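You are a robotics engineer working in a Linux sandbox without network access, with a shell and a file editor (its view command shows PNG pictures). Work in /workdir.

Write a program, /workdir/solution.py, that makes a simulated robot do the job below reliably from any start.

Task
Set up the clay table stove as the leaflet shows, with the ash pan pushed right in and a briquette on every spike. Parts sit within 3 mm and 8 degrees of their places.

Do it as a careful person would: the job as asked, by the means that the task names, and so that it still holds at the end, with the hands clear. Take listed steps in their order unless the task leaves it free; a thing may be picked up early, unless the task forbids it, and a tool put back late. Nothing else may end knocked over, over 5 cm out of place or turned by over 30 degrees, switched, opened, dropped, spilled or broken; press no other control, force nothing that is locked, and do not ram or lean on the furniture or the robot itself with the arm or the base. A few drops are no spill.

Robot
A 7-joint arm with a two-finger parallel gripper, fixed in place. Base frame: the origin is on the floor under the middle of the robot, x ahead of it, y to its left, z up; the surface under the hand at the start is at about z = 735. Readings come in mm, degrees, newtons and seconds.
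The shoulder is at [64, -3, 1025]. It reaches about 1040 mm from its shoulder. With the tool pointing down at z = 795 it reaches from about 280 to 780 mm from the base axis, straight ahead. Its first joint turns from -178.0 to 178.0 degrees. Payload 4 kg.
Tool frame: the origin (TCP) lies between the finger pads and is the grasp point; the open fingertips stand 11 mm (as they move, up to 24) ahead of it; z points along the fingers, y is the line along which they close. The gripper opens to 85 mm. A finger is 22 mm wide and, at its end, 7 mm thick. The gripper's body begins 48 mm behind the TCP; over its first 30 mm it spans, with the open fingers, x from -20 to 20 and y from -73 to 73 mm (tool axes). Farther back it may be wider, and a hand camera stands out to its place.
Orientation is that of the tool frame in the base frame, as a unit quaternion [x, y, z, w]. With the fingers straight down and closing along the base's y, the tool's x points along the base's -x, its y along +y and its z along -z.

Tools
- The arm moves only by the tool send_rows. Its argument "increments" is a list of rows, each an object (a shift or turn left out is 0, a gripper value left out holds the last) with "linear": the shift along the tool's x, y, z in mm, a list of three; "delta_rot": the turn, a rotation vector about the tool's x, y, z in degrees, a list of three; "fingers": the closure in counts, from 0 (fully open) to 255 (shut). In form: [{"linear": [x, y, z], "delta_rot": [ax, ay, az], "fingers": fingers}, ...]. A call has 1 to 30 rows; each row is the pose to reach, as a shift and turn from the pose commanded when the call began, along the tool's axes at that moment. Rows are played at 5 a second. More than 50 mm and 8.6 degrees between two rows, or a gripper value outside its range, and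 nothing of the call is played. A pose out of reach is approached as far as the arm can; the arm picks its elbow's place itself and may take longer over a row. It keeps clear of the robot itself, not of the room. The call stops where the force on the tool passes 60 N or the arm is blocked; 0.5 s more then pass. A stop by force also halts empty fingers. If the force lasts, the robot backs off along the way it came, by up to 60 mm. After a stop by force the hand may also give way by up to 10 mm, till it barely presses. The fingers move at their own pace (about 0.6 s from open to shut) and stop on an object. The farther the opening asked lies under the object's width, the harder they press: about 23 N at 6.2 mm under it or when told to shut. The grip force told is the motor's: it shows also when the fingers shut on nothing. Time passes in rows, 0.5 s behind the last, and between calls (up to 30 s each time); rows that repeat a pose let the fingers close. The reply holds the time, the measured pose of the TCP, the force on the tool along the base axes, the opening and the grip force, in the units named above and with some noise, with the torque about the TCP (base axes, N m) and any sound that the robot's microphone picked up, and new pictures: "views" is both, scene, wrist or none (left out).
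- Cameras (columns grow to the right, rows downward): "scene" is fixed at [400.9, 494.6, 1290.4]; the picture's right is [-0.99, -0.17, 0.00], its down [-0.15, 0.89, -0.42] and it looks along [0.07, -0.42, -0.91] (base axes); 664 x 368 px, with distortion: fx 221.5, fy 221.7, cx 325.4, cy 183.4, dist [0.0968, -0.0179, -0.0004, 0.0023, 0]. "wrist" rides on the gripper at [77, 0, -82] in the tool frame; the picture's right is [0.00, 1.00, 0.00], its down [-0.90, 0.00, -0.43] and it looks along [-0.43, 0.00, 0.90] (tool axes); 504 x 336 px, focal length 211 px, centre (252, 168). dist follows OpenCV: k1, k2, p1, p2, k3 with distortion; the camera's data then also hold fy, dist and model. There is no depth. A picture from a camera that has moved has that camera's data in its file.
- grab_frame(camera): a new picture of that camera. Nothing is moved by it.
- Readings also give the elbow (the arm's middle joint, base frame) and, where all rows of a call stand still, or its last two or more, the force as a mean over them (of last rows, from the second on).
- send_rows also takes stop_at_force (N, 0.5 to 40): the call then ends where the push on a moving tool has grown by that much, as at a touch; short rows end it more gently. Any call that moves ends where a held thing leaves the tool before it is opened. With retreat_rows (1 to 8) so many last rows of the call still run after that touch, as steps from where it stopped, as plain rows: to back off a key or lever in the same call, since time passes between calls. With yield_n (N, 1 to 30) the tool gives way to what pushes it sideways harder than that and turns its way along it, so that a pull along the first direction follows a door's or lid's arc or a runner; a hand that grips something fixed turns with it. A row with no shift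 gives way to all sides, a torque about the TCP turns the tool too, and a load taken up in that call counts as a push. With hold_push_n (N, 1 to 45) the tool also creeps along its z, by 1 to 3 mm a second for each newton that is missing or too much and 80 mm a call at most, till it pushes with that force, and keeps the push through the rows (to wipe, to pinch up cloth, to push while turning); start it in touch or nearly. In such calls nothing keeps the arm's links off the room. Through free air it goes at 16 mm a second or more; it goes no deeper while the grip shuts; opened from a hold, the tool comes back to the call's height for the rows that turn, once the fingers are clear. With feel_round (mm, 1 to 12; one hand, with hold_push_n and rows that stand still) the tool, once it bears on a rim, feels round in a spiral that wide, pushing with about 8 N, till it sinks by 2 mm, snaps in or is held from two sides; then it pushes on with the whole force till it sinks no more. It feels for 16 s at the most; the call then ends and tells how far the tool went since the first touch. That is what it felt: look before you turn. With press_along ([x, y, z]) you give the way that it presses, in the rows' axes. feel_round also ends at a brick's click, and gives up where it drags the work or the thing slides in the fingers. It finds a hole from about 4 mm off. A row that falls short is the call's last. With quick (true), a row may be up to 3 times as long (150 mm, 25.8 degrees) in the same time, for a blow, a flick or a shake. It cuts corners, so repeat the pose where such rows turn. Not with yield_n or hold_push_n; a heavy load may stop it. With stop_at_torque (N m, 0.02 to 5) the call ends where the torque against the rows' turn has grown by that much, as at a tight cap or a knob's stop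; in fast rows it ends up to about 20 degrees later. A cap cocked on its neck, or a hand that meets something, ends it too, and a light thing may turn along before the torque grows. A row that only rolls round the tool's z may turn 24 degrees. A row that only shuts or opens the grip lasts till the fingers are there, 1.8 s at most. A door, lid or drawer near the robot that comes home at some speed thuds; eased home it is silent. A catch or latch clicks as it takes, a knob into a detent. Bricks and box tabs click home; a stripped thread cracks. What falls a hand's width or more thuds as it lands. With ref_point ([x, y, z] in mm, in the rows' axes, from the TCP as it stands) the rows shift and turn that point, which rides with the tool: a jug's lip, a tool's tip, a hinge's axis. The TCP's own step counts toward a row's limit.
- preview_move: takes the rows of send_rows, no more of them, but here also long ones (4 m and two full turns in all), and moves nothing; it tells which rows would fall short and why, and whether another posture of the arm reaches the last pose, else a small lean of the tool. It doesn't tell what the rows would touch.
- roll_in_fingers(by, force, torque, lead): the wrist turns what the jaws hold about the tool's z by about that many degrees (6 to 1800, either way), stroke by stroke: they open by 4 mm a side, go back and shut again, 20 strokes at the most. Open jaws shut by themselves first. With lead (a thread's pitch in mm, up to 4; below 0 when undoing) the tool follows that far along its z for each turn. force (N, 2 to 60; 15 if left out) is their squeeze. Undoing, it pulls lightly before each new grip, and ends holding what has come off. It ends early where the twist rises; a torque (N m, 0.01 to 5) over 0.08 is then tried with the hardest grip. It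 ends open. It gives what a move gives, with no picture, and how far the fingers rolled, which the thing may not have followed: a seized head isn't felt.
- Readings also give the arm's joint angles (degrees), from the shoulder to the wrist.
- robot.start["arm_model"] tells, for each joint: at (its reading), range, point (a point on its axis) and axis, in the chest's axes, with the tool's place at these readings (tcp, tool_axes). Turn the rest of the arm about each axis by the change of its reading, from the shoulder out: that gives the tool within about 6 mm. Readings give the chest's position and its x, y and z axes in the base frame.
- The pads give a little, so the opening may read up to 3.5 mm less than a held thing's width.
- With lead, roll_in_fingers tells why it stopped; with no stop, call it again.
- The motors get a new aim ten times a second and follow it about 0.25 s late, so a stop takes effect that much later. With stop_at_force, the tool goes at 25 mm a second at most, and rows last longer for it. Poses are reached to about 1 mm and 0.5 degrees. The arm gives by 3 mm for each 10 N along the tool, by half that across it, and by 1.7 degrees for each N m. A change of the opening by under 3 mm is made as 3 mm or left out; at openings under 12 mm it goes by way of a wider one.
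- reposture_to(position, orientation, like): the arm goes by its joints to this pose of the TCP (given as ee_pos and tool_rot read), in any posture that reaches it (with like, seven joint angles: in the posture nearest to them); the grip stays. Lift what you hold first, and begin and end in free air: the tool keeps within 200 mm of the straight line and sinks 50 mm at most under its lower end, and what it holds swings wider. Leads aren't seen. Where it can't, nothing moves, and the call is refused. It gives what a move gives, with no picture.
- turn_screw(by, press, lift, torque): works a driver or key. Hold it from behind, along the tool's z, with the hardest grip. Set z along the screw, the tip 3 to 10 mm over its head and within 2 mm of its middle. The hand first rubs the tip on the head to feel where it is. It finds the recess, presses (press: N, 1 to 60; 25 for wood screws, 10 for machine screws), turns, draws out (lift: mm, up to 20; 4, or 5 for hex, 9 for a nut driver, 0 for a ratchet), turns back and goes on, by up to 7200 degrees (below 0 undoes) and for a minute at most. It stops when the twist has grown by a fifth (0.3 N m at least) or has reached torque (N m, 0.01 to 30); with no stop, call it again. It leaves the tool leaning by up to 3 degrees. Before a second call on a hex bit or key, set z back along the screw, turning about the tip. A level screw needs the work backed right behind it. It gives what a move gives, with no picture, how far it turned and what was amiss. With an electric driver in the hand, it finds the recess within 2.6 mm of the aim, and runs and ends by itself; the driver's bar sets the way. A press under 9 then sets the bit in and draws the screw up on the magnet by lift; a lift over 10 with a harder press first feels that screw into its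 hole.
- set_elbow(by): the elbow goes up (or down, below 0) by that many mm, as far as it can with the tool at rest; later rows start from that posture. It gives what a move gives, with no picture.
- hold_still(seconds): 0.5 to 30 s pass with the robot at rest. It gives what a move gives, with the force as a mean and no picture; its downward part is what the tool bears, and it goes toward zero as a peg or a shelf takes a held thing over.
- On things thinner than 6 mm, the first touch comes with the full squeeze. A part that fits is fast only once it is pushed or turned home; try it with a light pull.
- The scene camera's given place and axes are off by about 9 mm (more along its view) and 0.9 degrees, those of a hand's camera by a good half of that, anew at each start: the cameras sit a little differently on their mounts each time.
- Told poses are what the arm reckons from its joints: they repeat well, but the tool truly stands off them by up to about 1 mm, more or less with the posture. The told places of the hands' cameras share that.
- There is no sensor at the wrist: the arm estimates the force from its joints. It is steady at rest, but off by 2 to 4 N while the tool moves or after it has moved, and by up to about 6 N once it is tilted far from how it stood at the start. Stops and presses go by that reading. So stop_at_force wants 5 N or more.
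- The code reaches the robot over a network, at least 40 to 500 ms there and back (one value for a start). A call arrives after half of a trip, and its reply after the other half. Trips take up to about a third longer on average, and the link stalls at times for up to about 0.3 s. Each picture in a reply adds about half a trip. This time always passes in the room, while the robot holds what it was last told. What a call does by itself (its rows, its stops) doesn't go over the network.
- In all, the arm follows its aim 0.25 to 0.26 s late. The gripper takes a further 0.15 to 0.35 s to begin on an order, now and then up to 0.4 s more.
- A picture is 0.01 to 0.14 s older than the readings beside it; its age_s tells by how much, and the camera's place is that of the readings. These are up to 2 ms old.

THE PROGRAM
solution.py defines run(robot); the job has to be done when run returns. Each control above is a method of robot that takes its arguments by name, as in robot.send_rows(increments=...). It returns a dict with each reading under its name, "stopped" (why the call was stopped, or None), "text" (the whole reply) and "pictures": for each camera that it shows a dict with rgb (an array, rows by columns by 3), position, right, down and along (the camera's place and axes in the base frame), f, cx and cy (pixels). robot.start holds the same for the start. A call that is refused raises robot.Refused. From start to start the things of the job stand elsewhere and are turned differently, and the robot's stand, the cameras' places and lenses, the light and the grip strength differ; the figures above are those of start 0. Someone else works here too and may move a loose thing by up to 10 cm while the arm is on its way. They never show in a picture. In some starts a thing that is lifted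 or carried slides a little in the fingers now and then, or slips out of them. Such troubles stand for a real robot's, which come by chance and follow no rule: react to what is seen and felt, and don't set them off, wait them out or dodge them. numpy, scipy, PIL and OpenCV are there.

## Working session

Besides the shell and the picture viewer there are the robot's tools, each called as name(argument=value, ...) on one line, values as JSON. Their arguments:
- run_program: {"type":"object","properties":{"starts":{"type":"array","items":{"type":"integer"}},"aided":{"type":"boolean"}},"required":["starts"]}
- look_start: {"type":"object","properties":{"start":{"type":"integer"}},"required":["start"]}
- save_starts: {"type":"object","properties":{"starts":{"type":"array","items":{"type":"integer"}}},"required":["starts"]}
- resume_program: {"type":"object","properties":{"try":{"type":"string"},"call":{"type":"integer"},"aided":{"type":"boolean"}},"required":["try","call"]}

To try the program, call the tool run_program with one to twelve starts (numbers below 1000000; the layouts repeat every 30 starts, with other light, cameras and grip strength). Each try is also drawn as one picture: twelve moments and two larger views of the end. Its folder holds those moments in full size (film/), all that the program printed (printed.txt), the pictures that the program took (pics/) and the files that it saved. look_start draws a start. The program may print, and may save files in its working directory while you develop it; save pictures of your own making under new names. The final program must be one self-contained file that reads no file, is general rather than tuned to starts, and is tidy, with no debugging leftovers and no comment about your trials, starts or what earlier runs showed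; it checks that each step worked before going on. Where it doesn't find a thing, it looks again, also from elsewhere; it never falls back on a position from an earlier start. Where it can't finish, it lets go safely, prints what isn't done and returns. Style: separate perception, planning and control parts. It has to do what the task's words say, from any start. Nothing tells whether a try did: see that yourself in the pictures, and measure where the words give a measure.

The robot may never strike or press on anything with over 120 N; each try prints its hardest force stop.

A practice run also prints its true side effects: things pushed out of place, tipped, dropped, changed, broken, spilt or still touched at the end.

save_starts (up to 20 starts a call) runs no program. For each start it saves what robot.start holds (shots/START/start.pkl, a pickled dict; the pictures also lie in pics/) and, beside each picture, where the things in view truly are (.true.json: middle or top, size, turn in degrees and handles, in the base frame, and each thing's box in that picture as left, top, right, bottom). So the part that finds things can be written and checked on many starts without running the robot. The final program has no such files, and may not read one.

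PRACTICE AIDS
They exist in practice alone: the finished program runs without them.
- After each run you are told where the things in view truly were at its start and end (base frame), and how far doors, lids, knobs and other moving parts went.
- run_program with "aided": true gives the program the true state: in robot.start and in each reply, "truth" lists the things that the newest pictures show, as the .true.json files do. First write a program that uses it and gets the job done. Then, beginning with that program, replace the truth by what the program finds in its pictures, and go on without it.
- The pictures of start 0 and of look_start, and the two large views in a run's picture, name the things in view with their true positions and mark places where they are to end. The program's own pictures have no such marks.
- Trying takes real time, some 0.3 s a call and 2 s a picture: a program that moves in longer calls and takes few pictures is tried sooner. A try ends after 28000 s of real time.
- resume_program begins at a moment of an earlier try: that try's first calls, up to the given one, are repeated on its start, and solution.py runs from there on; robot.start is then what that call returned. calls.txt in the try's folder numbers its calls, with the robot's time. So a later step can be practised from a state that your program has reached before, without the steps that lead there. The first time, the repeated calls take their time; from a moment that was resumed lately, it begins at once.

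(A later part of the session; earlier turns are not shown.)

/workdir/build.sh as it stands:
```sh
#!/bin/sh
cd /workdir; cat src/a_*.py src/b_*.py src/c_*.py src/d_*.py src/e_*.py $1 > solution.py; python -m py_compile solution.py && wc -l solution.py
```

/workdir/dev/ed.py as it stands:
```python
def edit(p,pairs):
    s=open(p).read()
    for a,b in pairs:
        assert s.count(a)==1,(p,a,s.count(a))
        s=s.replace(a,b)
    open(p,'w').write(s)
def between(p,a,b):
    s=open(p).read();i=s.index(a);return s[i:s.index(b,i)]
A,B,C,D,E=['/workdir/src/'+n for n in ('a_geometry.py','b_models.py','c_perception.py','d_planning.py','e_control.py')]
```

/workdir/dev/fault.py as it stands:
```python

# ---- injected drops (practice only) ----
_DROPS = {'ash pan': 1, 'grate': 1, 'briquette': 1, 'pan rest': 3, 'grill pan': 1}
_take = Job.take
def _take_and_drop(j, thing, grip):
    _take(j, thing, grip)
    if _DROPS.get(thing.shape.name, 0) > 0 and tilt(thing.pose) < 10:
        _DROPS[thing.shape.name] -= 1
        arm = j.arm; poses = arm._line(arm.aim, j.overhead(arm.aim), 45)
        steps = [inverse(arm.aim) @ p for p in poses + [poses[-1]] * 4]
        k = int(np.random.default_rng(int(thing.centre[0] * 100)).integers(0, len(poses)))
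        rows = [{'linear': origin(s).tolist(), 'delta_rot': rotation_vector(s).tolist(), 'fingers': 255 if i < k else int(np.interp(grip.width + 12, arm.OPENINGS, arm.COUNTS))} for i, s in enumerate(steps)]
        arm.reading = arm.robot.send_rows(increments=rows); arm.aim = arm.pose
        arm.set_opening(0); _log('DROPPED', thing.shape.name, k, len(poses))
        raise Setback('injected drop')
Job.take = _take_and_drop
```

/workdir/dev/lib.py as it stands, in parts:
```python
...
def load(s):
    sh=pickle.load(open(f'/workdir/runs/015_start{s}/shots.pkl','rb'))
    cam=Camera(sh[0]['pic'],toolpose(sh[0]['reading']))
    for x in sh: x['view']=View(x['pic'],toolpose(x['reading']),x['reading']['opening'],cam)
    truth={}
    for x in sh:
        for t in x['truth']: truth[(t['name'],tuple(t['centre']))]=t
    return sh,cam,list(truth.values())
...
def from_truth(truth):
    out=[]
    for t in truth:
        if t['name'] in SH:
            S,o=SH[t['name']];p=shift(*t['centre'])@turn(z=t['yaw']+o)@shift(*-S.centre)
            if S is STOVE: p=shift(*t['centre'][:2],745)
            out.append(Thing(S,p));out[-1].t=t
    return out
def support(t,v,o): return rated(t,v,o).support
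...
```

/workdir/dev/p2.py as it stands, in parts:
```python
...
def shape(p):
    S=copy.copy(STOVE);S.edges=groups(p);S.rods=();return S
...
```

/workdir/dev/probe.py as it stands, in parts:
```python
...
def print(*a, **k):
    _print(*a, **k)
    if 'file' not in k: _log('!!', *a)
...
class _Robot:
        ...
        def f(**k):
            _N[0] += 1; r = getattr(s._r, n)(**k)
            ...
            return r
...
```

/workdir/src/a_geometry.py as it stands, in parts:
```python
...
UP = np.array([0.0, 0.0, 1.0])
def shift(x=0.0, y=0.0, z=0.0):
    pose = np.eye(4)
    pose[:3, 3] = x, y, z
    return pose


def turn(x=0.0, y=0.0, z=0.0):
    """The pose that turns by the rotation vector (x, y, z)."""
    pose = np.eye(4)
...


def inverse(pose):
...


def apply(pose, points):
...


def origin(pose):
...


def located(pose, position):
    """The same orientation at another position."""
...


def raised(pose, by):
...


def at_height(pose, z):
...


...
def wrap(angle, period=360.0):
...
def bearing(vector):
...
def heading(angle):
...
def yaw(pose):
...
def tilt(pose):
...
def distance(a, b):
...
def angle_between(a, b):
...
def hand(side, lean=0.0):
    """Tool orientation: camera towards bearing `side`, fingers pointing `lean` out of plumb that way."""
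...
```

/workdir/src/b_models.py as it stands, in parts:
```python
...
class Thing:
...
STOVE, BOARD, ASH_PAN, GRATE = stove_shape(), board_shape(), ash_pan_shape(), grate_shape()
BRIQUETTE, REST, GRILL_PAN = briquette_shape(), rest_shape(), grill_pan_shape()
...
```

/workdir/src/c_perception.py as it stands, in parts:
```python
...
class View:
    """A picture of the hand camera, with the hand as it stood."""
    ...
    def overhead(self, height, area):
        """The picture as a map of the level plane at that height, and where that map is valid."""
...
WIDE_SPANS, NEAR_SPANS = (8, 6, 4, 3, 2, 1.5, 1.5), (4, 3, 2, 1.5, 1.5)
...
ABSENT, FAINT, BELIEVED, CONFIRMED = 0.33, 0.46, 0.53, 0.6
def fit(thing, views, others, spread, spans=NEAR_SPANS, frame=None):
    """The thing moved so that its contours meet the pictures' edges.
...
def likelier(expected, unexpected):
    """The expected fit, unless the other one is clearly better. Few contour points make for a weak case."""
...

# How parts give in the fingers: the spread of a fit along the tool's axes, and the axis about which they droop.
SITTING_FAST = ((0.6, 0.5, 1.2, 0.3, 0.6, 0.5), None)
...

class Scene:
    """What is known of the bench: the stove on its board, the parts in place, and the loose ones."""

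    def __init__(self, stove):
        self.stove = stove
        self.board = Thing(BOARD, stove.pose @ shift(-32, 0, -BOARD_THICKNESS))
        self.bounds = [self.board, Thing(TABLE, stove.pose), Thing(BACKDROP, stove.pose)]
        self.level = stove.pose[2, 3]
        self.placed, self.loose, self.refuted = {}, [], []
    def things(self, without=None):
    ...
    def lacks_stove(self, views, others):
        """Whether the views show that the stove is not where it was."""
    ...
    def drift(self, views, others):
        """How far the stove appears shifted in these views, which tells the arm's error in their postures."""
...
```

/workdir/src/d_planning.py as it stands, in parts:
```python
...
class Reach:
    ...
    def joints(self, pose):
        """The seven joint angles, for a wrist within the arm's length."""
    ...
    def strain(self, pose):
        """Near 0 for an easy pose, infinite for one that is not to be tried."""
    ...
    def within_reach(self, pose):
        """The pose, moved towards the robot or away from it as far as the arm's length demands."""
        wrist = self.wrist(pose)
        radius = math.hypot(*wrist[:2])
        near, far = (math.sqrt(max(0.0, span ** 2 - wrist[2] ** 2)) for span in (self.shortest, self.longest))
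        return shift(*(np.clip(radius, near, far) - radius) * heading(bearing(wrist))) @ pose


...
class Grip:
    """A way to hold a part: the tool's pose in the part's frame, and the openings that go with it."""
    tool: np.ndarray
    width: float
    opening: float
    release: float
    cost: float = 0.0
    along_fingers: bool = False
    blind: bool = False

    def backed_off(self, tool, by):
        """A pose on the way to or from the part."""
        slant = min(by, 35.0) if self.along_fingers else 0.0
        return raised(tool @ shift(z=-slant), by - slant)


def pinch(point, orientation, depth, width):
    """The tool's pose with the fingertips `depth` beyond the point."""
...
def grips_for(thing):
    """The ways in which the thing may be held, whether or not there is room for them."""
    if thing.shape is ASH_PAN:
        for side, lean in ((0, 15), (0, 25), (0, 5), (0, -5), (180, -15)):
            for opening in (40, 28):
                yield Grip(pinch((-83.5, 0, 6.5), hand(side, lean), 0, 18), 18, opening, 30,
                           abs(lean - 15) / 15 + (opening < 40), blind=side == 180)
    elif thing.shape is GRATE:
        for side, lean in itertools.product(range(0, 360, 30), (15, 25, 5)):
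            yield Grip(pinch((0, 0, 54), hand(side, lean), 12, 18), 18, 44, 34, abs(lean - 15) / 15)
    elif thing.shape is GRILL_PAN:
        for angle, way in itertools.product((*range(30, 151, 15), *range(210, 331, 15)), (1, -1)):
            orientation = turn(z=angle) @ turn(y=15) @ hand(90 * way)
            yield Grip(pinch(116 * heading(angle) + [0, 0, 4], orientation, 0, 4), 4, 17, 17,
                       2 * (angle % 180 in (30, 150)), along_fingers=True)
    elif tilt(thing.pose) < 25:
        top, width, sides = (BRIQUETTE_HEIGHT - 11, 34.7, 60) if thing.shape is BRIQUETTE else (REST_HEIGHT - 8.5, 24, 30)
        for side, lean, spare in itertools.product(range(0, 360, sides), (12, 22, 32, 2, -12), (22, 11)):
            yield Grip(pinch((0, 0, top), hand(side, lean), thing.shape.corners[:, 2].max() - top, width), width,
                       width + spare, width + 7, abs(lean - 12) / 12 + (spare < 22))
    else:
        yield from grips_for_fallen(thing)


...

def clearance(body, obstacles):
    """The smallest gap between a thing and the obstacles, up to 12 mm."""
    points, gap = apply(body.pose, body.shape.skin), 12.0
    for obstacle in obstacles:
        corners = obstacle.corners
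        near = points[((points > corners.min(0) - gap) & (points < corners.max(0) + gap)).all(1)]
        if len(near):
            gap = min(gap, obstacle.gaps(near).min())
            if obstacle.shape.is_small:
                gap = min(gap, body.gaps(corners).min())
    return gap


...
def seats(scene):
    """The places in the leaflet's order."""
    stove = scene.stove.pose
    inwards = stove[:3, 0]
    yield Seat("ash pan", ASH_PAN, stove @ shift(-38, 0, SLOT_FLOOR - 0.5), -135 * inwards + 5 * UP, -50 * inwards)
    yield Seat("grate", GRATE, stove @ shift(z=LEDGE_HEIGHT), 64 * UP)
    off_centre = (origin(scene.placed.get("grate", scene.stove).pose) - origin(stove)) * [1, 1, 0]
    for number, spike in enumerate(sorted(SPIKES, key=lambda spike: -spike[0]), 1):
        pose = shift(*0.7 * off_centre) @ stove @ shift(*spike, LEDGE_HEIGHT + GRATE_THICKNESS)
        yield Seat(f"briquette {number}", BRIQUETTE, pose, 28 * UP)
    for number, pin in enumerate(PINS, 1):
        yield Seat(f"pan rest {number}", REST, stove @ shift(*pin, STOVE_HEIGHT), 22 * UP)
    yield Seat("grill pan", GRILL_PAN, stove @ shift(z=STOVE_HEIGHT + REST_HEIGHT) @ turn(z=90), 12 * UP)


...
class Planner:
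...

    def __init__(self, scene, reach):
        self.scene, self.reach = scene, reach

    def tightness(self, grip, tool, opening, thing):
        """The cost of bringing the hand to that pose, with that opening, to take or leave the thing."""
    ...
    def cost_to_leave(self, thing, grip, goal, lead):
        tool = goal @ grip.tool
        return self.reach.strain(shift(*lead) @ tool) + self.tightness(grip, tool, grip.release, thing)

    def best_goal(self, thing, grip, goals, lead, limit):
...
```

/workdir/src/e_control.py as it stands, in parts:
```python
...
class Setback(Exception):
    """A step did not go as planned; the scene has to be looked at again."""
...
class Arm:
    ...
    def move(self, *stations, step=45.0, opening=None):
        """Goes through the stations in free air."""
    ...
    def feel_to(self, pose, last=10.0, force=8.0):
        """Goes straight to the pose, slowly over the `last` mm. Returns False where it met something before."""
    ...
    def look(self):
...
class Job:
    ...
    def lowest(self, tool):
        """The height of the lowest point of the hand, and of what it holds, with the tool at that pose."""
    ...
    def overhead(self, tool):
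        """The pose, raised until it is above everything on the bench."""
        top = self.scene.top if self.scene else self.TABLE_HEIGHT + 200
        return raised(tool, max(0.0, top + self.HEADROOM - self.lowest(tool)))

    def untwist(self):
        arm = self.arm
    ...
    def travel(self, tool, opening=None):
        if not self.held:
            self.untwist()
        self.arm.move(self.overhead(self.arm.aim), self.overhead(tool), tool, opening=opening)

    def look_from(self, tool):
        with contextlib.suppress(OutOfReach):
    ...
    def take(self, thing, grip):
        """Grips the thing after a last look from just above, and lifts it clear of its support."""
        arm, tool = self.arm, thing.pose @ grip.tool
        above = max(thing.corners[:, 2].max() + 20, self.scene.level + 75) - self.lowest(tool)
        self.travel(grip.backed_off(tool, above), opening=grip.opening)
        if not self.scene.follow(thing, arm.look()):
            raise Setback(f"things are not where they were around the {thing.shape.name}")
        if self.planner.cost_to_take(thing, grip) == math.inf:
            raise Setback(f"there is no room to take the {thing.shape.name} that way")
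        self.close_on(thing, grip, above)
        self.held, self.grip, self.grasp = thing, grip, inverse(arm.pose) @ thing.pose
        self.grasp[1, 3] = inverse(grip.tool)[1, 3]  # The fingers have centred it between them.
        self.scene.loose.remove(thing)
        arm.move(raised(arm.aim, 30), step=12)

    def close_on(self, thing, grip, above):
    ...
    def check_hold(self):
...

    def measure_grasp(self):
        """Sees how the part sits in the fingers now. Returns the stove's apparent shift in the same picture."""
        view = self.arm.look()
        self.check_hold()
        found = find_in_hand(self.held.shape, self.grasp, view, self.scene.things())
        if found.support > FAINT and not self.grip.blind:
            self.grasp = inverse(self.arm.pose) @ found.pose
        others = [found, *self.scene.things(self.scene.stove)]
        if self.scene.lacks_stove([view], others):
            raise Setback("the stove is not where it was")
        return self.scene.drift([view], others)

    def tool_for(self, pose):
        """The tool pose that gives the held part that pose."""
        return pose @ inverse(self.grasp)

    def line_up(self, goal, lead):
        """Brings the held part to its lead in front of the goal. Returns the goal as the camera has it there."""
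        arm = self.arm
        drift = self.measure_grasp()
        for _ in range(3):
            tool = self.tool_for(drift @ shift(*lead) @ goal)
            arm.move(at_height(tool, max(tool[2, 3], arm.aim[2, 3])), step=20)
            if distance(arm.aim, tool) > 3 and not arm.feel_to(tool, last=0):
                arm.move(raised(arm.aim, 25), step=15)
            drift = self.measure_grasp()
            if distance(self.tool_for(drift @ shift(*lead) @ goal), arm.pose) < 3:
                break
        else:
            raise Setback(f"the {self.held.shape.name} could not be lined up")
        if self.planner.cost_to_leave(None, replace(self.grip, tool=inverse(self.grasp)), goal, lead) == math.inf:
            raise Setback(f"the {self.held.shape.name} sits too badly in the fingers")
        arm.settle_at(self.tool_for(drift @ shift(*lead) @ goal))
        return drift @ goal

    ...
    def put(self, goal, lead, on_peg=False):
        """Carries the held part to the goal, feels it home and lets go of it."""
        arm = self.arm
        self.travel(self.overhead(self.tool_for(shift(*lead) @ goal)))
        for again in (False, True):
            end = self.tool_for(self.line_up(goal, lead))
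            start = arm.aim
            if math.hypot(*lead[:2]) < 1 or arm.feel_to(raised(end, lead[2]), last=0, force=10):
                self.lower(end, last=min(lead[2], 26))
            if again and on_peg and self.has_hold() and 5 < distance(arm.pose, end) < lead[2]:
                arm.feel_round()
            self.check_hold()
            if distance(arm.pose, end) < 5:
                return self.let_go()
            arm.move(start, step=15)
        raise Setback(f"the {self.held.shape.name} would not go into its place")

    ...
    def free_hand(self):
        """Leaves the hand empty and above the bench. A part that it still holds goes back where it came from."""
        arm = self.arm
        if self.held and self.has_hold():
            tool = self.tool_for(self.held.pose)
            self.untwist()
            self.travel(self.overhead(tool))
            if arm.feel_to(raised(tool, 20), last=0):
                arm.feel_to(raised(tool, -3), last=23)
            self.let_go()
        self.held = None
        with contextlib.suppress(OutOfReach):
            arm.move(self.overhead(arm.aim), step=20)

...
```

```bash
cd /workdir; cat > /tmp/e1.py <<'E'
from ed import *
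edit(D, [
('''        """The pose, moved towards the robot or away from it as far as the arm's length demands."""
        wrist = self.wrist(pose)
        radius = math.hypot(*wrist[:2])
        near, far = (math.sqrt(max(0.0, span ** 2 - wrist[2] ** 2)) for span in (self.shortest, self.longest))
        return shift(*(np.clip(radius, near, far) - radius) * heading(bearing(wrist))) @ pose
''', '''        """The pose, moved towards the robot or away from it as far as the arm's length and its wrist demand."""
        wrist = self.wrist(pose)
        radius, outwards = math.hypot(*wrist[:2]), heading(bearing(wrist))
        near, far = (math.sqrt(max(0.0, span ** 2 - wrist[2] ** 2)) for span in (self.shortest, self.longest))
        for wanted in [*np.arange(np.clip(radius, near, far), near, -1.0), near]:
            moved = shift(*(wanted - radius) * outwards) @ pose
            if self.joints(moved)[5] < 114:
                break
        return moved
'''),
('''    """A way to hold a part: the tool's pose in the part's frame, and the openings that go with it."""
''', '''    """A way to hold a part: the tool's pose in its frame, the openings that go with it, and how far it may sag."""
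'''),
('''    cost: float = 0.0
    along_fingers''', '''    cost: float = 0.0
    sag: float = 0.0
    along_fingers'''),
('''abs(lean - 15) / 15 + (opening < 40), blind=side == 180)''', '''abs(lean - 15) / 15 + (opening < 40), sag=20, blind=side == 180)'''),
(between(D, "        for angle, way in itertools.product((*range(30, 151, 15)", "    elif tilt(thing.pose) < 25:"),
'''        # The rim has sixteen facets. It is held best at their corners, but the handles are in the way at two.
        for angle, way in itertools.product([22.5 * corner for corner in range(16) if corner % 8], (1, -1)):
            orientation = turn(z=angle) @ turn(y=15) @ hand(90 * way)
            yield Grip(pinch(116 * heading(angle) + [0, 0, 4], orientation, 0, 4), 4, 17, 17,
                       2 * (abs(wrap(angle, 180)) < 30), sag=40, along_fingers=True)
'''),
('''def clearance(body, obstacles):''', '''def hanging(pan, grip, angle):
    """The grill pan's pose with its gripped side swung up by that angle about its far side."""
    hinge = pan @ turn(z=bearing(origin(grip.tool))) @ shift(x=-110)
    return hinge @ turn(y=-angle) @ inverse(hinge) @ pan


def clearance(body, obstacles):'''),
('''turn(z=90), 12 * UP)''', '''turn(z=90), 7 * UP)'''),
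('''    def __init__(self, scene, reach):
        self.scene, self.reach = scene, reach
''', '''    SQUEEZE_FOR_LEVEL_PAN = 25.0

    def __init__(self, scene, reach):
        self.scene, self.reach = scene, reach
        self.squeeze = 23.0

    @property
    def hang(self):
        """How steeply the grill pan has to hang so that the fingers, with their squeeze, bear it by its rim."""
        return min(40.0, math.degrees(math.acos(min(1.0, self.squeeze / self.SQUEEZE_FOR_LEVEL_PAN))))

    def hang_on_the_spot(self, pan, grip):
        """As much of that hang as the arm reaches without drawing the pan away from that pose."""
        for angle in np.arange(self.hang, 0, -2):
            tool = raised(hanging(pan, grip, angle) @ grip.tool, 7)
            if distance(tool, self.reach.within_reach(tool)) < 3:
                return angle
        return 0.0

    def way_up(self, pan, grip):
        """Tool poses that tip the grill pan up and lift it. On the bench it is drawn nearer, round the stove."""
        scene, aside = self.scene, 0
        on_stove = pan.pose[2, 3] > scene.level + 40
        hang = self.hang_on_the_spot(pan.pose, grip) if on_stove else self.hang
        away, obstacles = heading(bearing(pan.centre - scene.stove.centre)), [scene.stove, *scene.placed.values()]
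        for share, lift in ((0.25, 0), (0.5, 0), (0.75, 0), (1, 0), (1, 35), (1, 70)):
            for aside in range(aside, 100, 10):
                pose = shift(*aside * away + lift * UP) @ hanging(pan.pose, grip, share * hang)
                tool = self.reach.within_reach(pose @ grip.tool)
                if on_stove or clearance(Thing(GRILL_PAN, tool @ inverse(grip.tool)), obstacles) > 10:
                    break
            yield tool
'''),
('''        return self.reach.strain(shift(*lead) @ tool) + self.tightness(grip, tool, grip.release, thing)
''', '''        cost = self.reach.strain(shift(*lead) @ tool) + self.tightness(grip, tool, grip.release, thing)
        if thing.shape is GRILL_PAN and cost < math.inf:
            cost += (self.hang - self.hang_on_the_spot(goal, grip)) / 2
        return cost
'''),
])
edit(C, [
(between(C, "# How parts give in the fingers", "class Scene:"), '''# How parts give in the fingers: the spread of a fit along the tool's axes.
SITTING_FAST = (0.6, 0.5, 1.2, 0.3, 0.6, 0.5)
DROOPING = {GRILL_PAN: (0.6, 0.3, 1.2, 2, 0.02, 0.3), ASH_PAN: (0.6, 0.3, 1.2, 0.1, 3, 0.3)}


def find_in_hand(shape, grasp, view, others):
    """A held thing as the view shows it. `grasp` is its pose in the tool frame as last known."""
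    pads = view.hand.pose @ shift(z=12)
    spread = DROOPING.get(shape, SITTING_FAST)
    axis = heading(90 * round(bearing(apply(grasp, shape.centre)) / 90) - 90)

    def droops(angles):
        return [turn(*angle * axis) for angle in angles] if shape in DROOPING else [turn()]

    def best(asides, depths, turns):
        starts = [Thing(shape, pads @ shift(x=aside, z=depth) @ rotation @ shift(z=-12) @ grasp)
                  for aside, depth, rotation in itertools.product(asides, depths, turns)]
        return max((fit(start, [view], others, spread, WIDE_SPANS[1:], pads) for start in starts), key=evidence)

    slight = droops(range(-4, 9, 2))
    found = likelier(best([0], [0], slight), best([0], (-4, 4, 8, 12, 16), slight))
    if found.support < BELIEVED and shape in DROOPING:
        found = likelier(found, best([0], (0, 5, 10), droops(range(10, 31, 2))))
    if found.support < FAINT:
        found = likelier(found, best((-10, -5, 0, 5, 10), (-5, 0, 6, 12), [turn(y=y) for y in range(-20, 21, 10)]))
    return found


'''),
])
edit(E, [
('''        top = self.scene.top if self.scene else self.TABLE_HEIGHT + 200
        return raised(tool, max(0.0, top + self.HEADROOM - self.lowest(tool)))
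''', '''        top = self.scene.top if self.scene else self.TABLE_HEIGHT + 200
        headroom = self.HEADROOM + (self.grip.sag if self.held else 0.0)
        return raised(tool, max(0.0, top + headroom - self.lowest(tool)))
'''),
('''        """Grips the thing after a last look from just above, and lifts it clear of its support."""''',
 '''        """Grips the thing after a last look from just above."""'''),
('''        self.scene.loose.remove(thing)
        arm.move(raised(arm.aim, 30), step=12)
''', '''        self.scene.loose.remove(thing)
        self.planner.squeeze = arm.reading["finger_force"]
'''),
(between(E, "    def measure_grasp(self):", "    def tool_for(self, pose):"), '''    def measure_grasp(self):
        """Sees how the part sits in the fingers now. Returns the view."""
        view = self.arm.look()
        self.check_hold()
        found = find_in_hand(self.held.shape, self.grasp, view, self.scene.things())
        if found.support > FAINT and not self.grip.blind:
            self.grasp = inverse(self.arm.pose) @ found.pose
        return view

    def take_bearings(self):
        """Measures the grasp. Returns the stove's apparent shift in the same picture."""
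        views = [self.measure_grasp()]
        others = [Thing(self.held.shape, self.arm.pose @ self.grasp), *self.scene.things(self.scene.stove)]
        if self.scene.lacks_stove(views, others):
            raise Setback("the stove is not where it was")
        return self.scene.drift(views, others)

'''),
('''    def line_up(self, goal, lead):''', '''    def lift(self):
        pan = self.held.shape is GRILL_PAN
        self.arm.move(*self.planner.way_up(self.held, self.grip) if pan else [raised(self.arm.aim, 30)], step=15)

    def carry(self, goal, lead):
        """Brings the held part above the goal. The grill pan, which may hang, is brought down far side first."""
        arm, grip, planner = self.arm, self.grip, self.planner
        if self.held.shape is not GRILL_PAN:
            return self.travel(self.overhead(self.tool_for(shift(*lead) @ goal)))
        hang = planner.hang_on_the_spot(goal, grip)
        self.travel(raised(self.overhead(hanging(goal, grip, hang) @ grip.tool), 4 * (planner.hang - hang)))
        self.measure_grasp()
        hang = tilt(arm.pose @ self.grasp)
        stations = [arm.reach.within_reach(self.tool_for(shift(*lead) @ hanging(goal, grip, angle)))
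                    for angle in np.linspace(hang, 0, 1 + math.ceil(hang / 12))]
        arm.move(at_height(stations[0], arm.aim[2, 3]), step=20)
        for station in stations:
            if not arm.feel_to(station, last=0, force=12):
                break

    def line_up(self, goal, lead):'''),
('''        drift = self.measure_grasp()
        for _ in range(3):''', '''        drift = self.take_bearings()
        for _ in range(3):'''),
('''            drift = self.measure_grasp()
''', '''            drift = self.take_bearings()
'''),
("cost_to_leave(None, replace", "cost_to_leave(self.held, replace"),
('''        """Carries the held part to the goal, feels it home and lets go of it."""
        arm = self.arm
        self.travel(self.overhead(self.tool_for(shift(*lead) @ goal)))
''', '''        """Brings the part just gripped to the goal, feels it home and lets go of it."""
        arm = self.arm
        if distance(self.held.pose, goal) < 15 and angle_between(self.held.pose, goal) < 10:
            arm.move(raised(arm.aim, lead[2]), step=12)
        else:
            self.lift()
            self.carry(goal, lead)
'''),
('''            tool = self.tool_for(self.held.pose)
            self.untwist()
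            self.travel(self.overhead(tool))
''', '''            self.untwist()
            self.carry(self.held.pose, 20 * UP)
            tool = self.tool_for(self.held.pose)
'''),
])
edit('/workdir/dev/fault.py', [("    _take(j, thing, grip)\n    if _DROPS.get(thing.shape.name, 0) > 0 and tilt(thing.pose) < 10:\n", "    _take(j, thing, grip)\n    if _DROPS.get(thing.shape.name, 0) > 0 and tilt(thing.pose) < 10:\n        j.lift()\n")])
E
dev/py /tmp/e1.py; cat > dev/only_pan.py <<'E'

# ---- practice: the pan rests and the grill pan only ----
_seats = seats
def seats(scene):
    return [s for s in _seats(scene) if s.shape in (REST, GRILL_PAN)]
E
./build.sh "dev/probe.py dev/only_pan.py"; cat > dev/pan2.py <<'E'
from lib import *
class Cam: pass
for d,i,pic,tool,w,mount,t,st in pickle.load(open('/workdir/dev/pan_cases.pkl','rb')):
    cam=Cam();cam.mount=mount;v=View(pic,tool,w,cam)
    c=apply(inverse(tool),t['centre']);way=1 if c[1]<0 else -1
    best=None
    for angle in np.arange(0,180,7.5):
      for way in (1,-1):
        g=inverse(located(turn(z=angle)@turn(y=15)@hand(90*way),116*heading(angle)+[0,0,4])@shift(z=-24))
        e=abs(wrap(yaw(tool@g)-t['yaw'],180))+np.linalg.norm(apply(tool@g,GRILL_PAN.centre)-t['centre'])/10
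        if best is None or e<best[0]: best=(e,g)
    t0=time.time();f=find_in_hand(GRILL_PAN,best[1],v,from_truth(st))
    print(d,i,w,'tt',t['tilt'],f'tilt {tilt(f.pose):.1f} sup {f.support:.2f}',f.centre-t['centre'],f'{time.time()-t0:.1f}s')
E
dev/py pan2.py
```

```text
1833 solution.py
021_start31 64 6.7 tt 5 tilt 6.7 sup 0.42 [-0.91  0.01 -1.85] 2.4s
021_start31 65 6.7 tt 1 tilt 2.1 sup 0.48 [-1.91  0.71  3.22] 1.1s
021_start32 81 6.1 tt 1 tilt 1.1 sup 0.66 [ 0.27 -0.22 -1.88] 0.6s
021_start32 82 6.1 tt 0 tilt 0.4 sup 0.67 [ 0.2   0.09 -1.97] 0.6s
021_start34 62 6.0 tt 2 tilt 1.3 sup 0.55 [-0.51  0.15 -0.82] 0.6s
021_start34 63 6.0 tt 0 tilt 0.4 sup 0.61 [-0.04  0.9  -0.75] 0.6s
021_start37 62 6.0 tt 2 tilt 1.8 sup 0.68 [-0.19  0.42 -1.36] 0.6s
021_start37 63 6.0 tt 0 tilt 0.5 sup 0.66 [-0.56  0.23 -1.67] 0.6s
021_start39 84 4.0 tt 1 tilt 0.3 sup 0.55 [ 2.07  0.33 -2.84] 2.5s
021_start39 85 4.0 tt 0 tilt 1.0 sup 0.57 [ 0.75  1.48 -3.32] 2.5s
021_start39 90 5.9 tt 2 tilt 1.4 sup 0.66 [ 1.16  1.07 -2.06] 0.6s
021_start39 91 5.9 tt 1 tilt 0.2 sup 0.68 [ 0.71  0.66 -1.55] 0.6s
021_start40 64 5.9 tt 2 tilt 1.5 sup 0.62 [ 0.12 -0.51 -0.55] 0.6s
021_start40 65 5.9 tt 0 tilt 0.7 sup 0.63 [ 0.22 -0.89 -0.16] 0.6s
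022_start42 139 7.1 tt 5 tilt 6.0 sup 0.50 [-0.42  0.31  1.34] 1.2s
022_start42 140 8.0 tt 2 tilt 1.4 sup 0.52 [0.8  0.97 0.35] 1.3s
022_start42 141 9.2 tt 4 tilt 3.3 sup 0.54 [ 1.08  0.78 -1.  ] 1.3s
022_start44 146 6.1 tt 2 tilt 1.9 sup 0.64 [-0.15  0.84 -1.59] 0.7s
022_start44 147 6.1 tt 0 tilt 0.2 sup 0.64 [-0.13  0.64 -1.15] 0.6s
023_start62 211 5.9 tt 2 tilt 1.8 sup 0.59 [ 0.15  0.39 -1.15] 0.6s
023_start62 212 5.9 tt 0 tilt 0.3 sup 0.61 [ 0.47  0.35 -1.01] 0.6s
023_start69 136 4.0 tt 2 tilt 2.1 sup 0.42 [-2.95  7.12 -3.35] 2.9s
023_start69 137 4.0 tt 2 tilt 1.6 sup 0.41 [-2.82  5.99 -3.61] 2.7s
023_start69 142 6.0 tt 2 tilt 1.4 sup 0.63 [ 0.61 -0.65 -1.82] 0.7s
023_start69 143 6.0 tt 1 tilt 1.0 sup 0.63 [ 0.61 -0.91 -1.18] 0.7s
024_start43 162 4.1 tt 2 tilt 1.7 sup 0.41 [-1.7   6.21 -1.92] 2.6s
024_start43 163 4.1 tt 0 tilt 5.0 sup 0.36 [-3.78  5.45  8.43] 2.7s
024_start43 168 5.9 tt 1 tilt 0.7 sup 0.56 [ 0.67  0.76 -0.58] 0.7s
024_start43 169 5.9 tt 1 tilt 1.1 sup 0.56 [ 0.21  0.47 -0.44] 0.7s
024_start46 189 7.6 tt 8 tilt 8.4 sup 0.44 [ 0.64  0.11 -1.54] 3.1s
024_start46 190 6.8 tt 5 tilt 5.2 sup 0.52 [-0.21 -1.24 -2.06] 1.4s
024_start46 191 8.4 tt 8 tilt 8.5 sup 0.52 [ 0.49 -1.27 -1.35] 1.3s
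024_start46 196 7.6 tt 5 tilt 5.9 sup 0.57 [ 0.12  1.03 -1.4 ] 0.7s
024_start46 197 8.0 tt 0 tilt 0.6 sup 0.49 [ 1.25  0.06 -0.18] 1.4s
024_start46 202 7.6 tt 5 tilt 5.7 sup 0.59 [-0.15  0.83 -1.73] 0.7s
024_start46 203 7.6 tt 0 tilt 0.1 sup 0.53 [-0.    0.52 -1.54] 0.5s
024_start46 208 7.6 tt 5 tilt 5.6 sup 0.50 [-0.53  0.31 -1.48] 1.1s
024_start47 136 4.0 tt 2 tilt 1.7 sup 0.45 [-1.56  7.23 -1.79] 2.8s
024_start47 137 4.0 tt 0 tilt 0.5 sup 0.47 [-3.02  8.41 -1.95] 1.4s
024_start47 142 5.9 tt 2 tilt 1.4 sup 0.63 [ 0.89  1.08 -0.59] 0.7s
024_start47 143 5.9 tt 1 tilt 0.3 sup 0.62 [ 0.25  1.03 -0.94] 0.7s
```

run_program(starts=[46,102], aided=true)

```text
start 46: the program ran to its end; ended at 318 s after 127 calls; force stops 0; side effects: none; picture: runs/035_start46/film.png
truly, at the start (base frame, mm): ash pan middle [490.0, 161.0, 760.0], turned 0.0 degrees; spiked grate middle [652.0, 109.0, 776.0], turned -60.0 degrees; short charcoal briquette middle [455.0, -42.0, 771.0], turned -32.0 degrees; short charcoal briquette middle [545.0, -46.0, 771.0], turned -79.0 degrees; short charcoal briquette middle [615.0, -46.0, 771.0], turned -68.0 degrees; short charcoal briquette middle [685.0, -46.0, 771.0], turned -57.0 degrees; short charcoal briquette middle [470.0, 24.0, 771.0], turned -46.0 degrees; short charcoal briquette middle [538.0, 19.0, 771.0], turned -35.0 degrees; pan rest middle [381.0, 579.0, 748.0], turned 128.0 degrees; pan rest middle [434.0, 482.0, 758.0], turned -144.0 degrees; pan rest middle [372.0, 196.0, 748.0], turned 76.0 degrees; domed grill pan middle [588.0, 649.0, 775.0], turned 0.0 degrees
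truly, at the end (base frame, mm): ash pan middle [490.0, 160.0, 760.0], turned 0.0 degrees; spiked grate middle [652.0, 109.0, 776.0], turned -60.0 degrees; short charcoal briquette middle [455.0, -42.0, 771.0], turned -32.0 degrees; short charcoal briquette middle [545.0, -46.0, 771.0], turned -79.0 degrees; short charcoal briquette middle [615.0, -46.0, 771.0], turned -68.0 degrees; short charcoal briquette middle [685.0, -46.0, 771.0], turned -57.0 degrees; short charcoal briquette middle [470.0, 24.0, 771.0], turned -46.0 degrees; short charcoal briquette middle [538.0, 19.0, 771.0], turned -35.0 degrees; pan rest middle [623.0, 245.0, 858.0], turned 76.0 degrees; domed grill pan middle [623.0, 344.0, 901.0], turned -90.0 degrees; clay table stove middle [622.0, 344.0, 801.0], turned -90.0 degrees; stove kit board middle [590.0, 344.0, 748.0], turned -90.0 degrees
The stove is set up.

start 102: the program ran to its end; ended at 272 s after 132 calls; force stops 0; side effects: none; picture: runs/035_start102/film.png
truly, at the start (base frame, mm): ash pan middle [540.0, 11.0, 760.0], turned 0.0 degrees; spiked grate middle [702.0, -41.0, 776.0], turned -60.0 degrees; short charcoal briquette middle [495.0, -196.0, 771.0], turned -54.0 degrees; short charcoal briquette middle [595.0, -196.0, 771.0], turned -79.0 degrees; short charcoal briquette middle [665.0, -196.0, 771.0], turned -68.0 degrees; short charcoal briquette middle [770.0, -208.0, 771.0], turned -174.0 degrees; short charcoal briquette middle [520.0, -126.0, 771.0], turned -46.0 degrees; short charcoal briquette middle [588.0, -131.0, 771.0], turned -35.0 degrees; pan rest middle [508.0, 384.0, 758.0], turned -90.0 degrees; pan rest middle [534.0, 340.0, 758.0], turned 130.0 degrees; pan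 rest middle [508.0, 272.0, 758.0], turned -90.0 degrees; domed grill pan middle [638.0, 499.0, 775.0], turned 0.0 degrees
truly, at the end (base frame, mm): ash pan middle [540.0, 10.0, 760.0], turned 0.0 degrees; spiked grate middle [702.0, -41.0, 776.0], turned -60.0 degrees; short charcoal briquette middle [495.0, -196.0, 771.0], turned -54.0 degrees; short charcoal briquette middle [595.0, -196.0, 771.0], turned -79.0 degrees; short charcoal briquette middle [665.0, -196.0, 771.0], turned -68.0 degrees; short charcoal briquette middle [770.0, -208.0, 771.0], turned -174.0 degrees; short charcoal briquette middle [520.0, -126.0, 771.0], turned -46.0 degrees; short charcoal briquette middle [588.0, -131.0, 771.0], turned -35.0 degrees; domed grill pan middle [671.0, 193.0, 901.0], turned -91.0 degrees; clay table stove middle [672.0, 194.0, 801.0], turned -90.0 degrees; stove kit board middle [640.0, 194.0, 748.0], turned -90.0 degrees
The stove is set up.
```

```bash
cd /workdir; for s in 46 102; do sed -n '/plan (.grill/,$p' runs/035_start$s/log.txt | cut -c1-230; echo; done; dev/py chk.py 035
```

```text
[ 231.6 c92] plan ('grill pan', array([588.2, 649.3, 773.2]), np.float64(0.5), (array([-15.,   0.,   0.]), 134.94733877443707), 44.981738588027994, 17)
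[ 243.0 c95] follow v25 True grill pan [588.4 649.1 773.6] tilt 0.0 yaw -0.2 sup 0.75/309  ERR [ 0.4  0.1 -1.4] tt 0
[ 271.4 c105] in hand v26 grill pan sup 0.59/165 slide [ 0.2 -1.2  4.4] [ 2.2 -0.  -0.2] w 6.1  ERR [-1.4  0.2 -0.9] tt 33
[ 286.5 c111] in hand v27 grill pan sup 0.56/178 slide [-0.3 -0.7  3.1] [1.4 0.  0.2] w 6.8  ERR [-0.6 -0.3 -1.2] tt 2
[ 286.5 c111]    drift [0. 0. 0.]
[ 289.8 c113] in hand v28 grill pan sup 0.57/186 slide [-0.  -0.3  1.6] [0.7 0.  0. ] w 7.2  ERR [-0.3 -0.5 -1.7] tt 1
[ 289.8 c113]    drift [0. 0. 0.]
[ 297.6 c118] let go grill pan [622.7 343.8 900. ] [0.7, 1.6, 0.8] [56.7, 53.9, 14.3, 52.0, 8.1, 75.9, -4.8]
[ 315.4 c126]    drift [0. 0. 0.]
[ 315.4 c126] seated v31 grill pan [623.2 344.  899.5] tilt 0.1 yaw 90.3 sup 0.81/990 moved [ 1.1  0.  -0.3]  ERR [ 0.2 -0.  -1.5] tt 0
[ 315.4 c126]    drift [0. 0. 0.]
[ 315.4 c126] seated v31 grill pan [623.2 344.  899.5] tilt 0.2 yaw -89.7 sup 0.81/990 moved [ 0.5  0.2 -0.6]  ERR [ 0.2 -0.  -1.5] tt 0
[ 315.4 c126]    pan: seen - nominal (towards grip, across, up) [  0.9  -0.2 -10.3] seen - left [-0.3 -0.5 -0.6] nominal tilt [ 4.4  0.1 57.1]
[ 315.4 c126]    errors grill pan [1.1 0.3]
[ 315.4 c126] !! The stove is set up.
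[ 317.5 c127] end 27.773704799

[ 193.8 c93] plan ('grill pan', array([638.2, 498.6, 773.6]), np.float64(2.0), (array([-14.9,  -0.1,   0. ]), 134.85158621619973), 44.951546015364926, 17)
[ 198.2 c95] follow v25 True grill pan [638.6 498.7 773.9] tilt 0.0 yaw -0.2 sup 0.68/308  ERR [ 0.6 -0.3 -1.1] tt 0
[ 225.5 c106] in hand v26 grill pan sup 0.50/151 slide [ 0.1 -1.1  3.9] [ 1.7 -0.   0. ] w 6.1  ERR [-0.   0.6 -0.8] tt 37
[ 242.2 c113] in hand v27 grill pan sup 0.53/157 slide [ 0.2 -1.3  3.9] [ 2.2 -0.  -0.2] w 6.8  ERR [-0.6  0.5 -1.6] tt 2
[ 242.2 c113]    drift [0. 0. 0.]
[ 244.8 c115] in hand v28 grill pan sup 0.51/170 slide [-0.1 -0.6  4.7] [1.5 0.  0. ] w 7.6  ERR [-0.3 -0.  -0.6] tt 2
[ 244.8 c115]    drift [0. 0. 0.]
[ 254.7 c123] let go grill pan [671.2 193.2 899.5] [-1.1, -0.5, -3.7] [35.2, 43.9, -6.5, 72.8, 28.2, 64.1, -7.8]
[ 270.5 c131]    drift [0. 0. 0.]
[ 270.5 c131] seated v31 grill pan [670.9 193.1 899.7] tilt 0.2 yaw 89.3 sup 0.79/1042 moved [-0.9 -0.5 -0.3]  ERR [-0.1  0.1 -1.3] tt 0
[ 270.5 c131]    drift [0. 0. 0.]
[ 270.5 c131] seated v31 grill pan [670.9 193.1 899.7] tilt 0.2 yaw -90.7 sup 0.79/1042 moved [-0.3 -0.1  0.1]  ERR [-0.1  0.1 -1.3] tt 0
[ 270.5 c131]    pan: seen - nominal (towards grip, across, up) [  0.9   0.7 -13.6] seen - left [0.1 0.6 0.1] nominal tilt [ 5.7  0.4 57. ]
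[ 270.5 c131]    errors grill pan [1.1 0.7]
[ 270.5 c131] !! The stove is set up.
[ 272.3 c132] end 30.834960173

35_start102 4 res:1.4/0/0 res:0.6/0/0 res:0.0/0/0 pan:1.4/1/0 letgo 4 str 1 oor 0
035_start46 4 res:0.6/0/0 res:0.9/0/0 res:1.0/0/0 pan:1.0/0/0 letgo 4 str 2 oor 0
```

View /workdir/runs/035_start102/film.png

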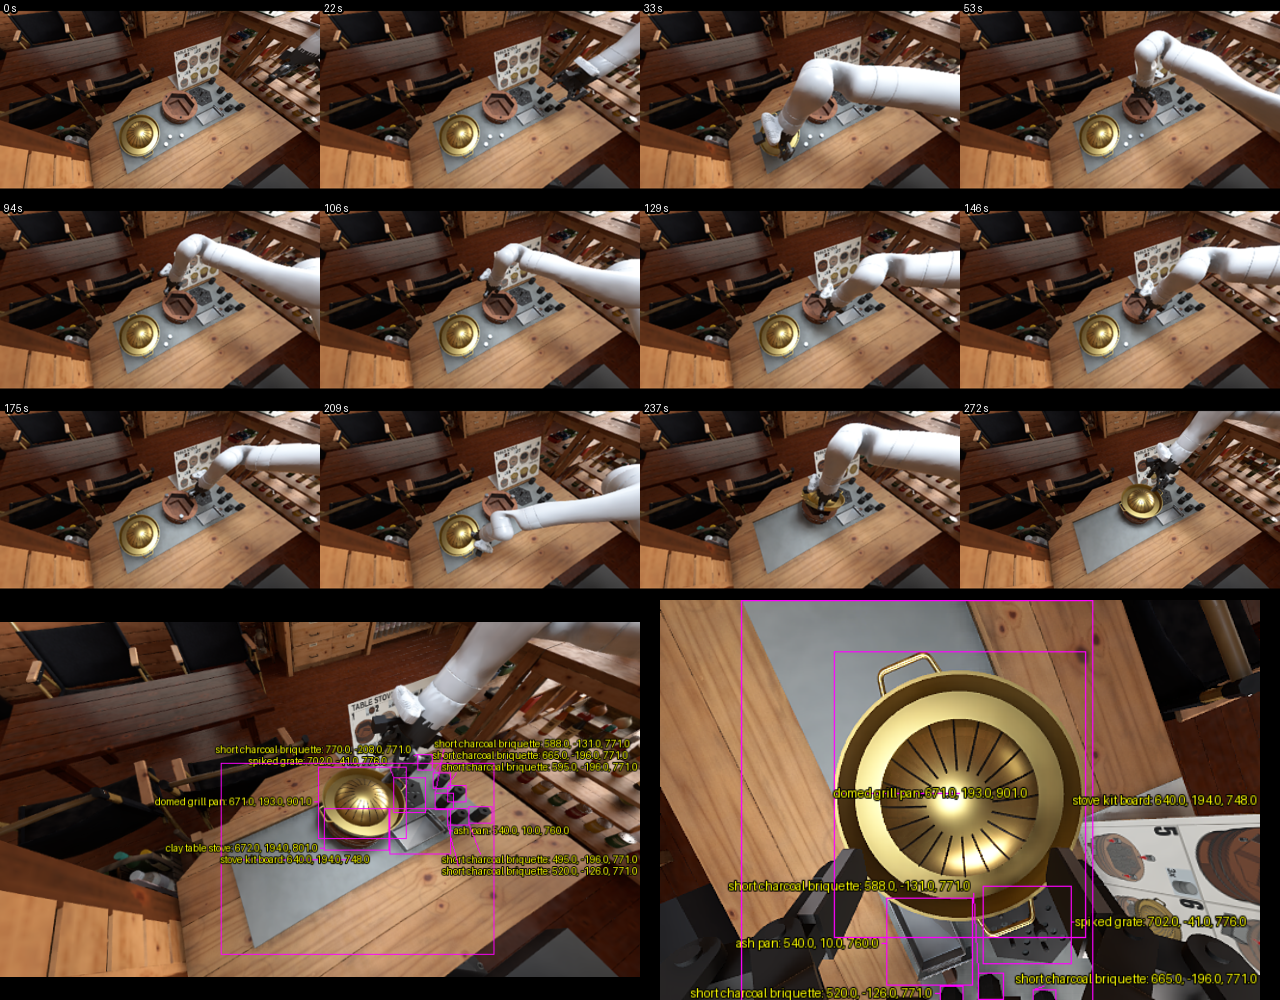

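```bash
cd /workdir; ./build.sh "dev/probe.py"
```

```text
1828 solution.py
```

run_program(starts=[102,104,110,121,122,123], aided=true)

```text
start 102: the program ran to its end; ended at 760 s after 392 calls; force stops 0; side effects: none; picture: runs/036_start102/film.png
truly, at the start (base frame, mm): ash pan middle [540.0, 11.0, 760.0], turned 0.0 degrees; spiked grate middle [702.0, -41.0, 776.0], turned -60.0 degrees; short charcoal briquette middle [495.0, -196.0, 771.0], turned -54.0 degrees; short charcoal briquette middle [595.0, -196.0, 771.0], turned -79.0 degrees; short charcoal briquette middle [665.0, -196.0, 771.0], turned -68.0 degrees; short charcoal briquette middle [770.0, -208.0, 771.0], turned -174.0 degrees; short charcoal briquette middle [520.0, -126.0, 771.0], turned -46.0 degrees; short charcoal briquette middle [588.0, -131.0, 771.0], turned -35.0 degrees; pan rest middle [508.0, 384.0, 758.0], turned -90.0 degrees; pan rest middle [534.0, 340.0, 758.0], turned 130.0 degrees; pan rest middle [508.0, 272.0, 758.0], turned -90.0 degrees; domed grill pan middle [638.0, 499.0, 775.0], turned 0.0 degrees
truly, at the end (base frame, mm): ash pan middle [633.0, 195.0, 772.0], turned -90.0 degrees; domed grill pan middle [672.0, 193.0, 901.0], turned -90.0 degrees; clay table stove middle [672.0, 194.0, 801.0], turned -90.0 degrees; stove kit board middle [640.0, 194.0, 748.0], turned -90.0 degrees
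briquette 6: no briquette was found
The stove is set up.

start 104: the program ran to its end; ended at 604 s after 321 calls; force stops 0; side effects: none; picture: runs/036_start104/film.png
truly, at the start (base frame, mm): ash pan middle [490.0, 11.0, 760.0], turned 0.0 degrees; spiked grate middle [652.0, -41.0, 776.0], turned -60.0 degrees; short charcoal briquette middle [475.0, -196.0, 771.0], turned -90.0 degrees; short charcoal briquette middle [545.0, -196.0, 771.0], turned -79.0 degrees; short charcoal briquette middle [615.0, -196.0, 771.0], turned -68.0 degrees; short charcoal briquette middle [685.0, -196.0, 771.0], turned -57.0 degrees; short charcoal briquette middle [470.0, -126.0, 771.0], turned -46.0 degrees; short charcoal briquette middle [538.0, -131.0, 771.0], turned -35.0 degrees; pan rest middle [478.0, 359.0, 758.0], turned 127.0 degrees; pan rest middle [458.0, 272.0, 758.0], turned -90.0 degrees; domed grill pan middle [584.0, 545.0, 775.0], turned -94.0 degrees
truly, at the end (base frame, mm): ash pan middle [584.0, 195.0, 772.0], turned -90.0 degrees; pan rest middle [623.0, 95.0, 858.0], turned -120.0 degrees; domed grill pan middle [622.0, 195.0, 901.0], turned -90.0 degrees; clay table stove middle [622.0, 194.0, 801.0], turned -90.0 degrees; stove kit board middle [590.0, 194.0, 748.0], turned -90.0 degrees
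The stove is set up.

start 110: the program ran to its end; ended at 656 s after 343 calls; force stops 0; side effects: none; picture: runs/036_start110/film.png
truly, at the start (base frame, mm): ash pan middle [540.0, 161.0, 760.0], turned 0.0 degrees; spiked grate middle [702.0, 109.0, 776.0], turned -60.0 degrees; short charcoal briquette middle [504.0, -56.0, 771.0], turned -152.0 degrees; short charcoal briquette middle [595.0, -46.0, 771.0], turned -79.0 degrees; short charcoal briquette middle [665.0, -46.0, 771.0], turned -68.0 degrees; short charcoal briquette middle [768.0, -65.0, 771.0], turned 43.0 degrees; short charcoal briquette middle [520.0, 24.0, 771.0], turned -46.0 degrees; short charcoal briquette middle [588.0, 19.0, 771.0], turned -35.0 degrees; pan rest middle [448.0, 588.0, 748.0], turned -124.0 degrees; pan rest middle [508.0, 478.0, 758.0], turned -90.0 degrees; pan rest middle [508.0, 422.0, 758.0], turned -90.0 degrees; domed grill pan middle [638.0, 649.0, 775.0], turned 0.0 degrees
truly, at the end (base frame, mm): ash pan middle [633.0, 344.0, 772.0], turned -90.0 degrees; pan rest middle [587.0, 394.0, 858.0], turned -90.0 degrees; domed grill pan middle [673.0, 344.0, 901.0], turned -90.0 degrees; clay table stove middle [672.0, 344.0, 801.0], turned -90.0 degrees; stove kit board middle [640.0, 344.0, 748.0], turned -90.0 degrees; stove leaflet middle [920.0, 14.0, 868.0], turned -90.0 degrees
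The stove is set up.

start 121: the program ran to its end; ended at 686 s after 333 calls; force stops 0; side effects: none; picture: runs/036_start121/film.png
truly, at the start (base frame, mm): ash pan middle [590.0, 111.0, 760.0], turned 0.0 degrees; spiked grate middle [752.0, 59.0, 776.0], turned -60.0 degrees; short charcoal briquette middle [575.0, -96.0, 771.0], turned -90.0 degrees; short charcoal briquette middle [645.0, -96.0, 771.0], turned -79.0 degrees; short charcoal briquette middle [715.0, -96.0, 771.0], turned -68.0 degrees; short charcoal briquette middle [785.0, -96.0, 771.0], turned -57.0 degrees; short charcoal briquette middle [480.0, 44.0, 761.0], turned 172.0 degrees; short charcoal briquette middle [638.0, -31.0, 771.0], turned -35.0 degrees; pan rest middle [482.0, 546.0, 748.0], turned -177.0 degrees; pan rest middle [622.0, 440.0, 758.0], turned -61.0 degrees; pan rest middle [558.0, 372.0, 758.0], turned -90.0 degrees; domed grill pan middle [688.0, 599.0, 775.0], turned 0.0 degrees; clay table stove middle [722.0, 294.0, 801.0], turned -90.0 degrees; stove kit board middle [690.0, 294.0, 748.0], turned -90.0 degrees
truly, at the end (base frame, mm): ash pan middle [684.0, 294.0, 772.0], turned -90.0 degrees; pan rest middle [637.0, 343.0, 858.0], turned 153.0 degrees; domed grill pan middle [722.0, 294.0, 901.0], turned -90.0 degrees; clay table stove middle [722.0, 294.0, 801.0], turned -90.0 degrees; stove kit board middle [690.0, 294.0, 748.0], turned -90.0 degrees
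The stove is set up.

start 122: the program ran to its end; ended at 943 s after 447 calls; force stops 0; side effects: none; picture: runs/036_start122/film.png
truly, at the start (base frame, mm): ash pan middle [485.0, 70.0, 757.0], turned 92.0 degrees; spiked grate middle [752.0, 9.0, 776.0], turned -60.0 degrees; short charcoal briquette middle [546.0, -154.0, 771.0], turned -104.0 degrees; short charcoal briquette middle [645.0, -146.0, 771.0], turned -79.0 degrees; short charcoal briquette middle [715.0, -146.0, 771.0], turned -68.0 degrees; short charcoal briquette middle [785.0, -146.0, 771.0], turned -57.0 degrees; short charcoal briquette middle [495.0, 3.0, 752.0], turned 91.0 degrees; short charcoal briquette middle [638.0, -81.0, 771.0], turned -35.0 degrees; pan rest middle [467.0, 451.0, 748.0], turned -53.0 degrees; pan rest middle [558.0, 378.0, 758.0], turned -90.0 degrees; pan rest middle [558.0, 322.0, 758.0], turned -90.0 degrees; domed grill pan middle [713.0, 577.0, 775.0], turned -83.0 degrees; clay table stove middle [722.0, 244.0, 801.0], turned -90.0 degrees; stove kit board middle [690.0, 244.0, 748.0], turned -90.0 degrees
truly, at the end (base frame, mm): ash pan middle [683.0, 243.0, 772.0], turned -90.0 degrees; pan rest middle [637.0, 294.0, 858.0], turned -90.0 degrees; domed grill pan middle [723.0, 244.0, 901.0], turned -90.0 degrees; clay table stove middle [722.0, 244.0, 801.0], turned -90.0 degrees; stove kit board middle [690.0, 244.0, 748.0], turned -90.0 degrees
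ash pan: things are not where they were around the ash pan
The stove is set up.

start 123: the program ran to its end; ended at 1439 s after 606 calls; force stops 0; side effects: none; picture: runs/036_start123/film.png
truly, at the start (base frame, mm): ash pan middle [590.0, 11.0, 760.0], turned 0.0 degrees; spiked grate middle [752.0, -41.0, 776.0], turned -60.0 degrees; short charcoal briquette middle [575.0, -196.0, 771.0], turned -90.0 degrees; short charcoal briquette middle [645.0, -196.0, 771.0], turned -79.0 degrees; short charcoal briquette middle [715.0, -196.0, 771.0], turned -68.0 degrees; short charcoal briquette middle [817.0, -207.0, 771.0], turned 38.0 degrees; short charcoal briquette middle [570.0, -126.0, 771.0], turned -46.0 degrees; short charcoal briquette middle [638.0, -131.0, 771.0], turned -35.0 degrees; pan rest middle [553.0, 332.0, 758.0], turned 28.0 degrees; pan rest middle [485.0, 430.0, 748.0], turned 34.0 degrees; pan rest middle [558.0, 272.0, 758.0], turned -90.0 degrees; domed grill pan middle [708.0, 576.0, 775.0], turned -61.0 degrees
truly, at the end (base frame, mm): ash pan middle [683.0, 193.0, 772.0], turned -90.0 degrees; pan rest middle [637.0, 243.0, 858.0], turned -91.0 degrees; domed grill pan middle [723.0, 194.0, 901.0], turned -90.0 degrees; clay table stove middle [722.0, 194.0, 801.0], turned -90.0 degrees; stove kit board middle [690.0, 194.0, 748.0], turned -90.0 degrees; stove leaflet middle [973.0, -80.0, 868.0], turned -90.0 degrees
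grate: things are not where they were around the grate
briquette 1: the arm fell short of a pose
pan rest 1: a move was stopped (stopped in row 5: the held thing left the tool; the commanded pose is now the measured one)
grill pan: a move was stopped (stopped in row 9: the held thing left the tool; the commanded pose is now the measured one)
The stove is set up.
```

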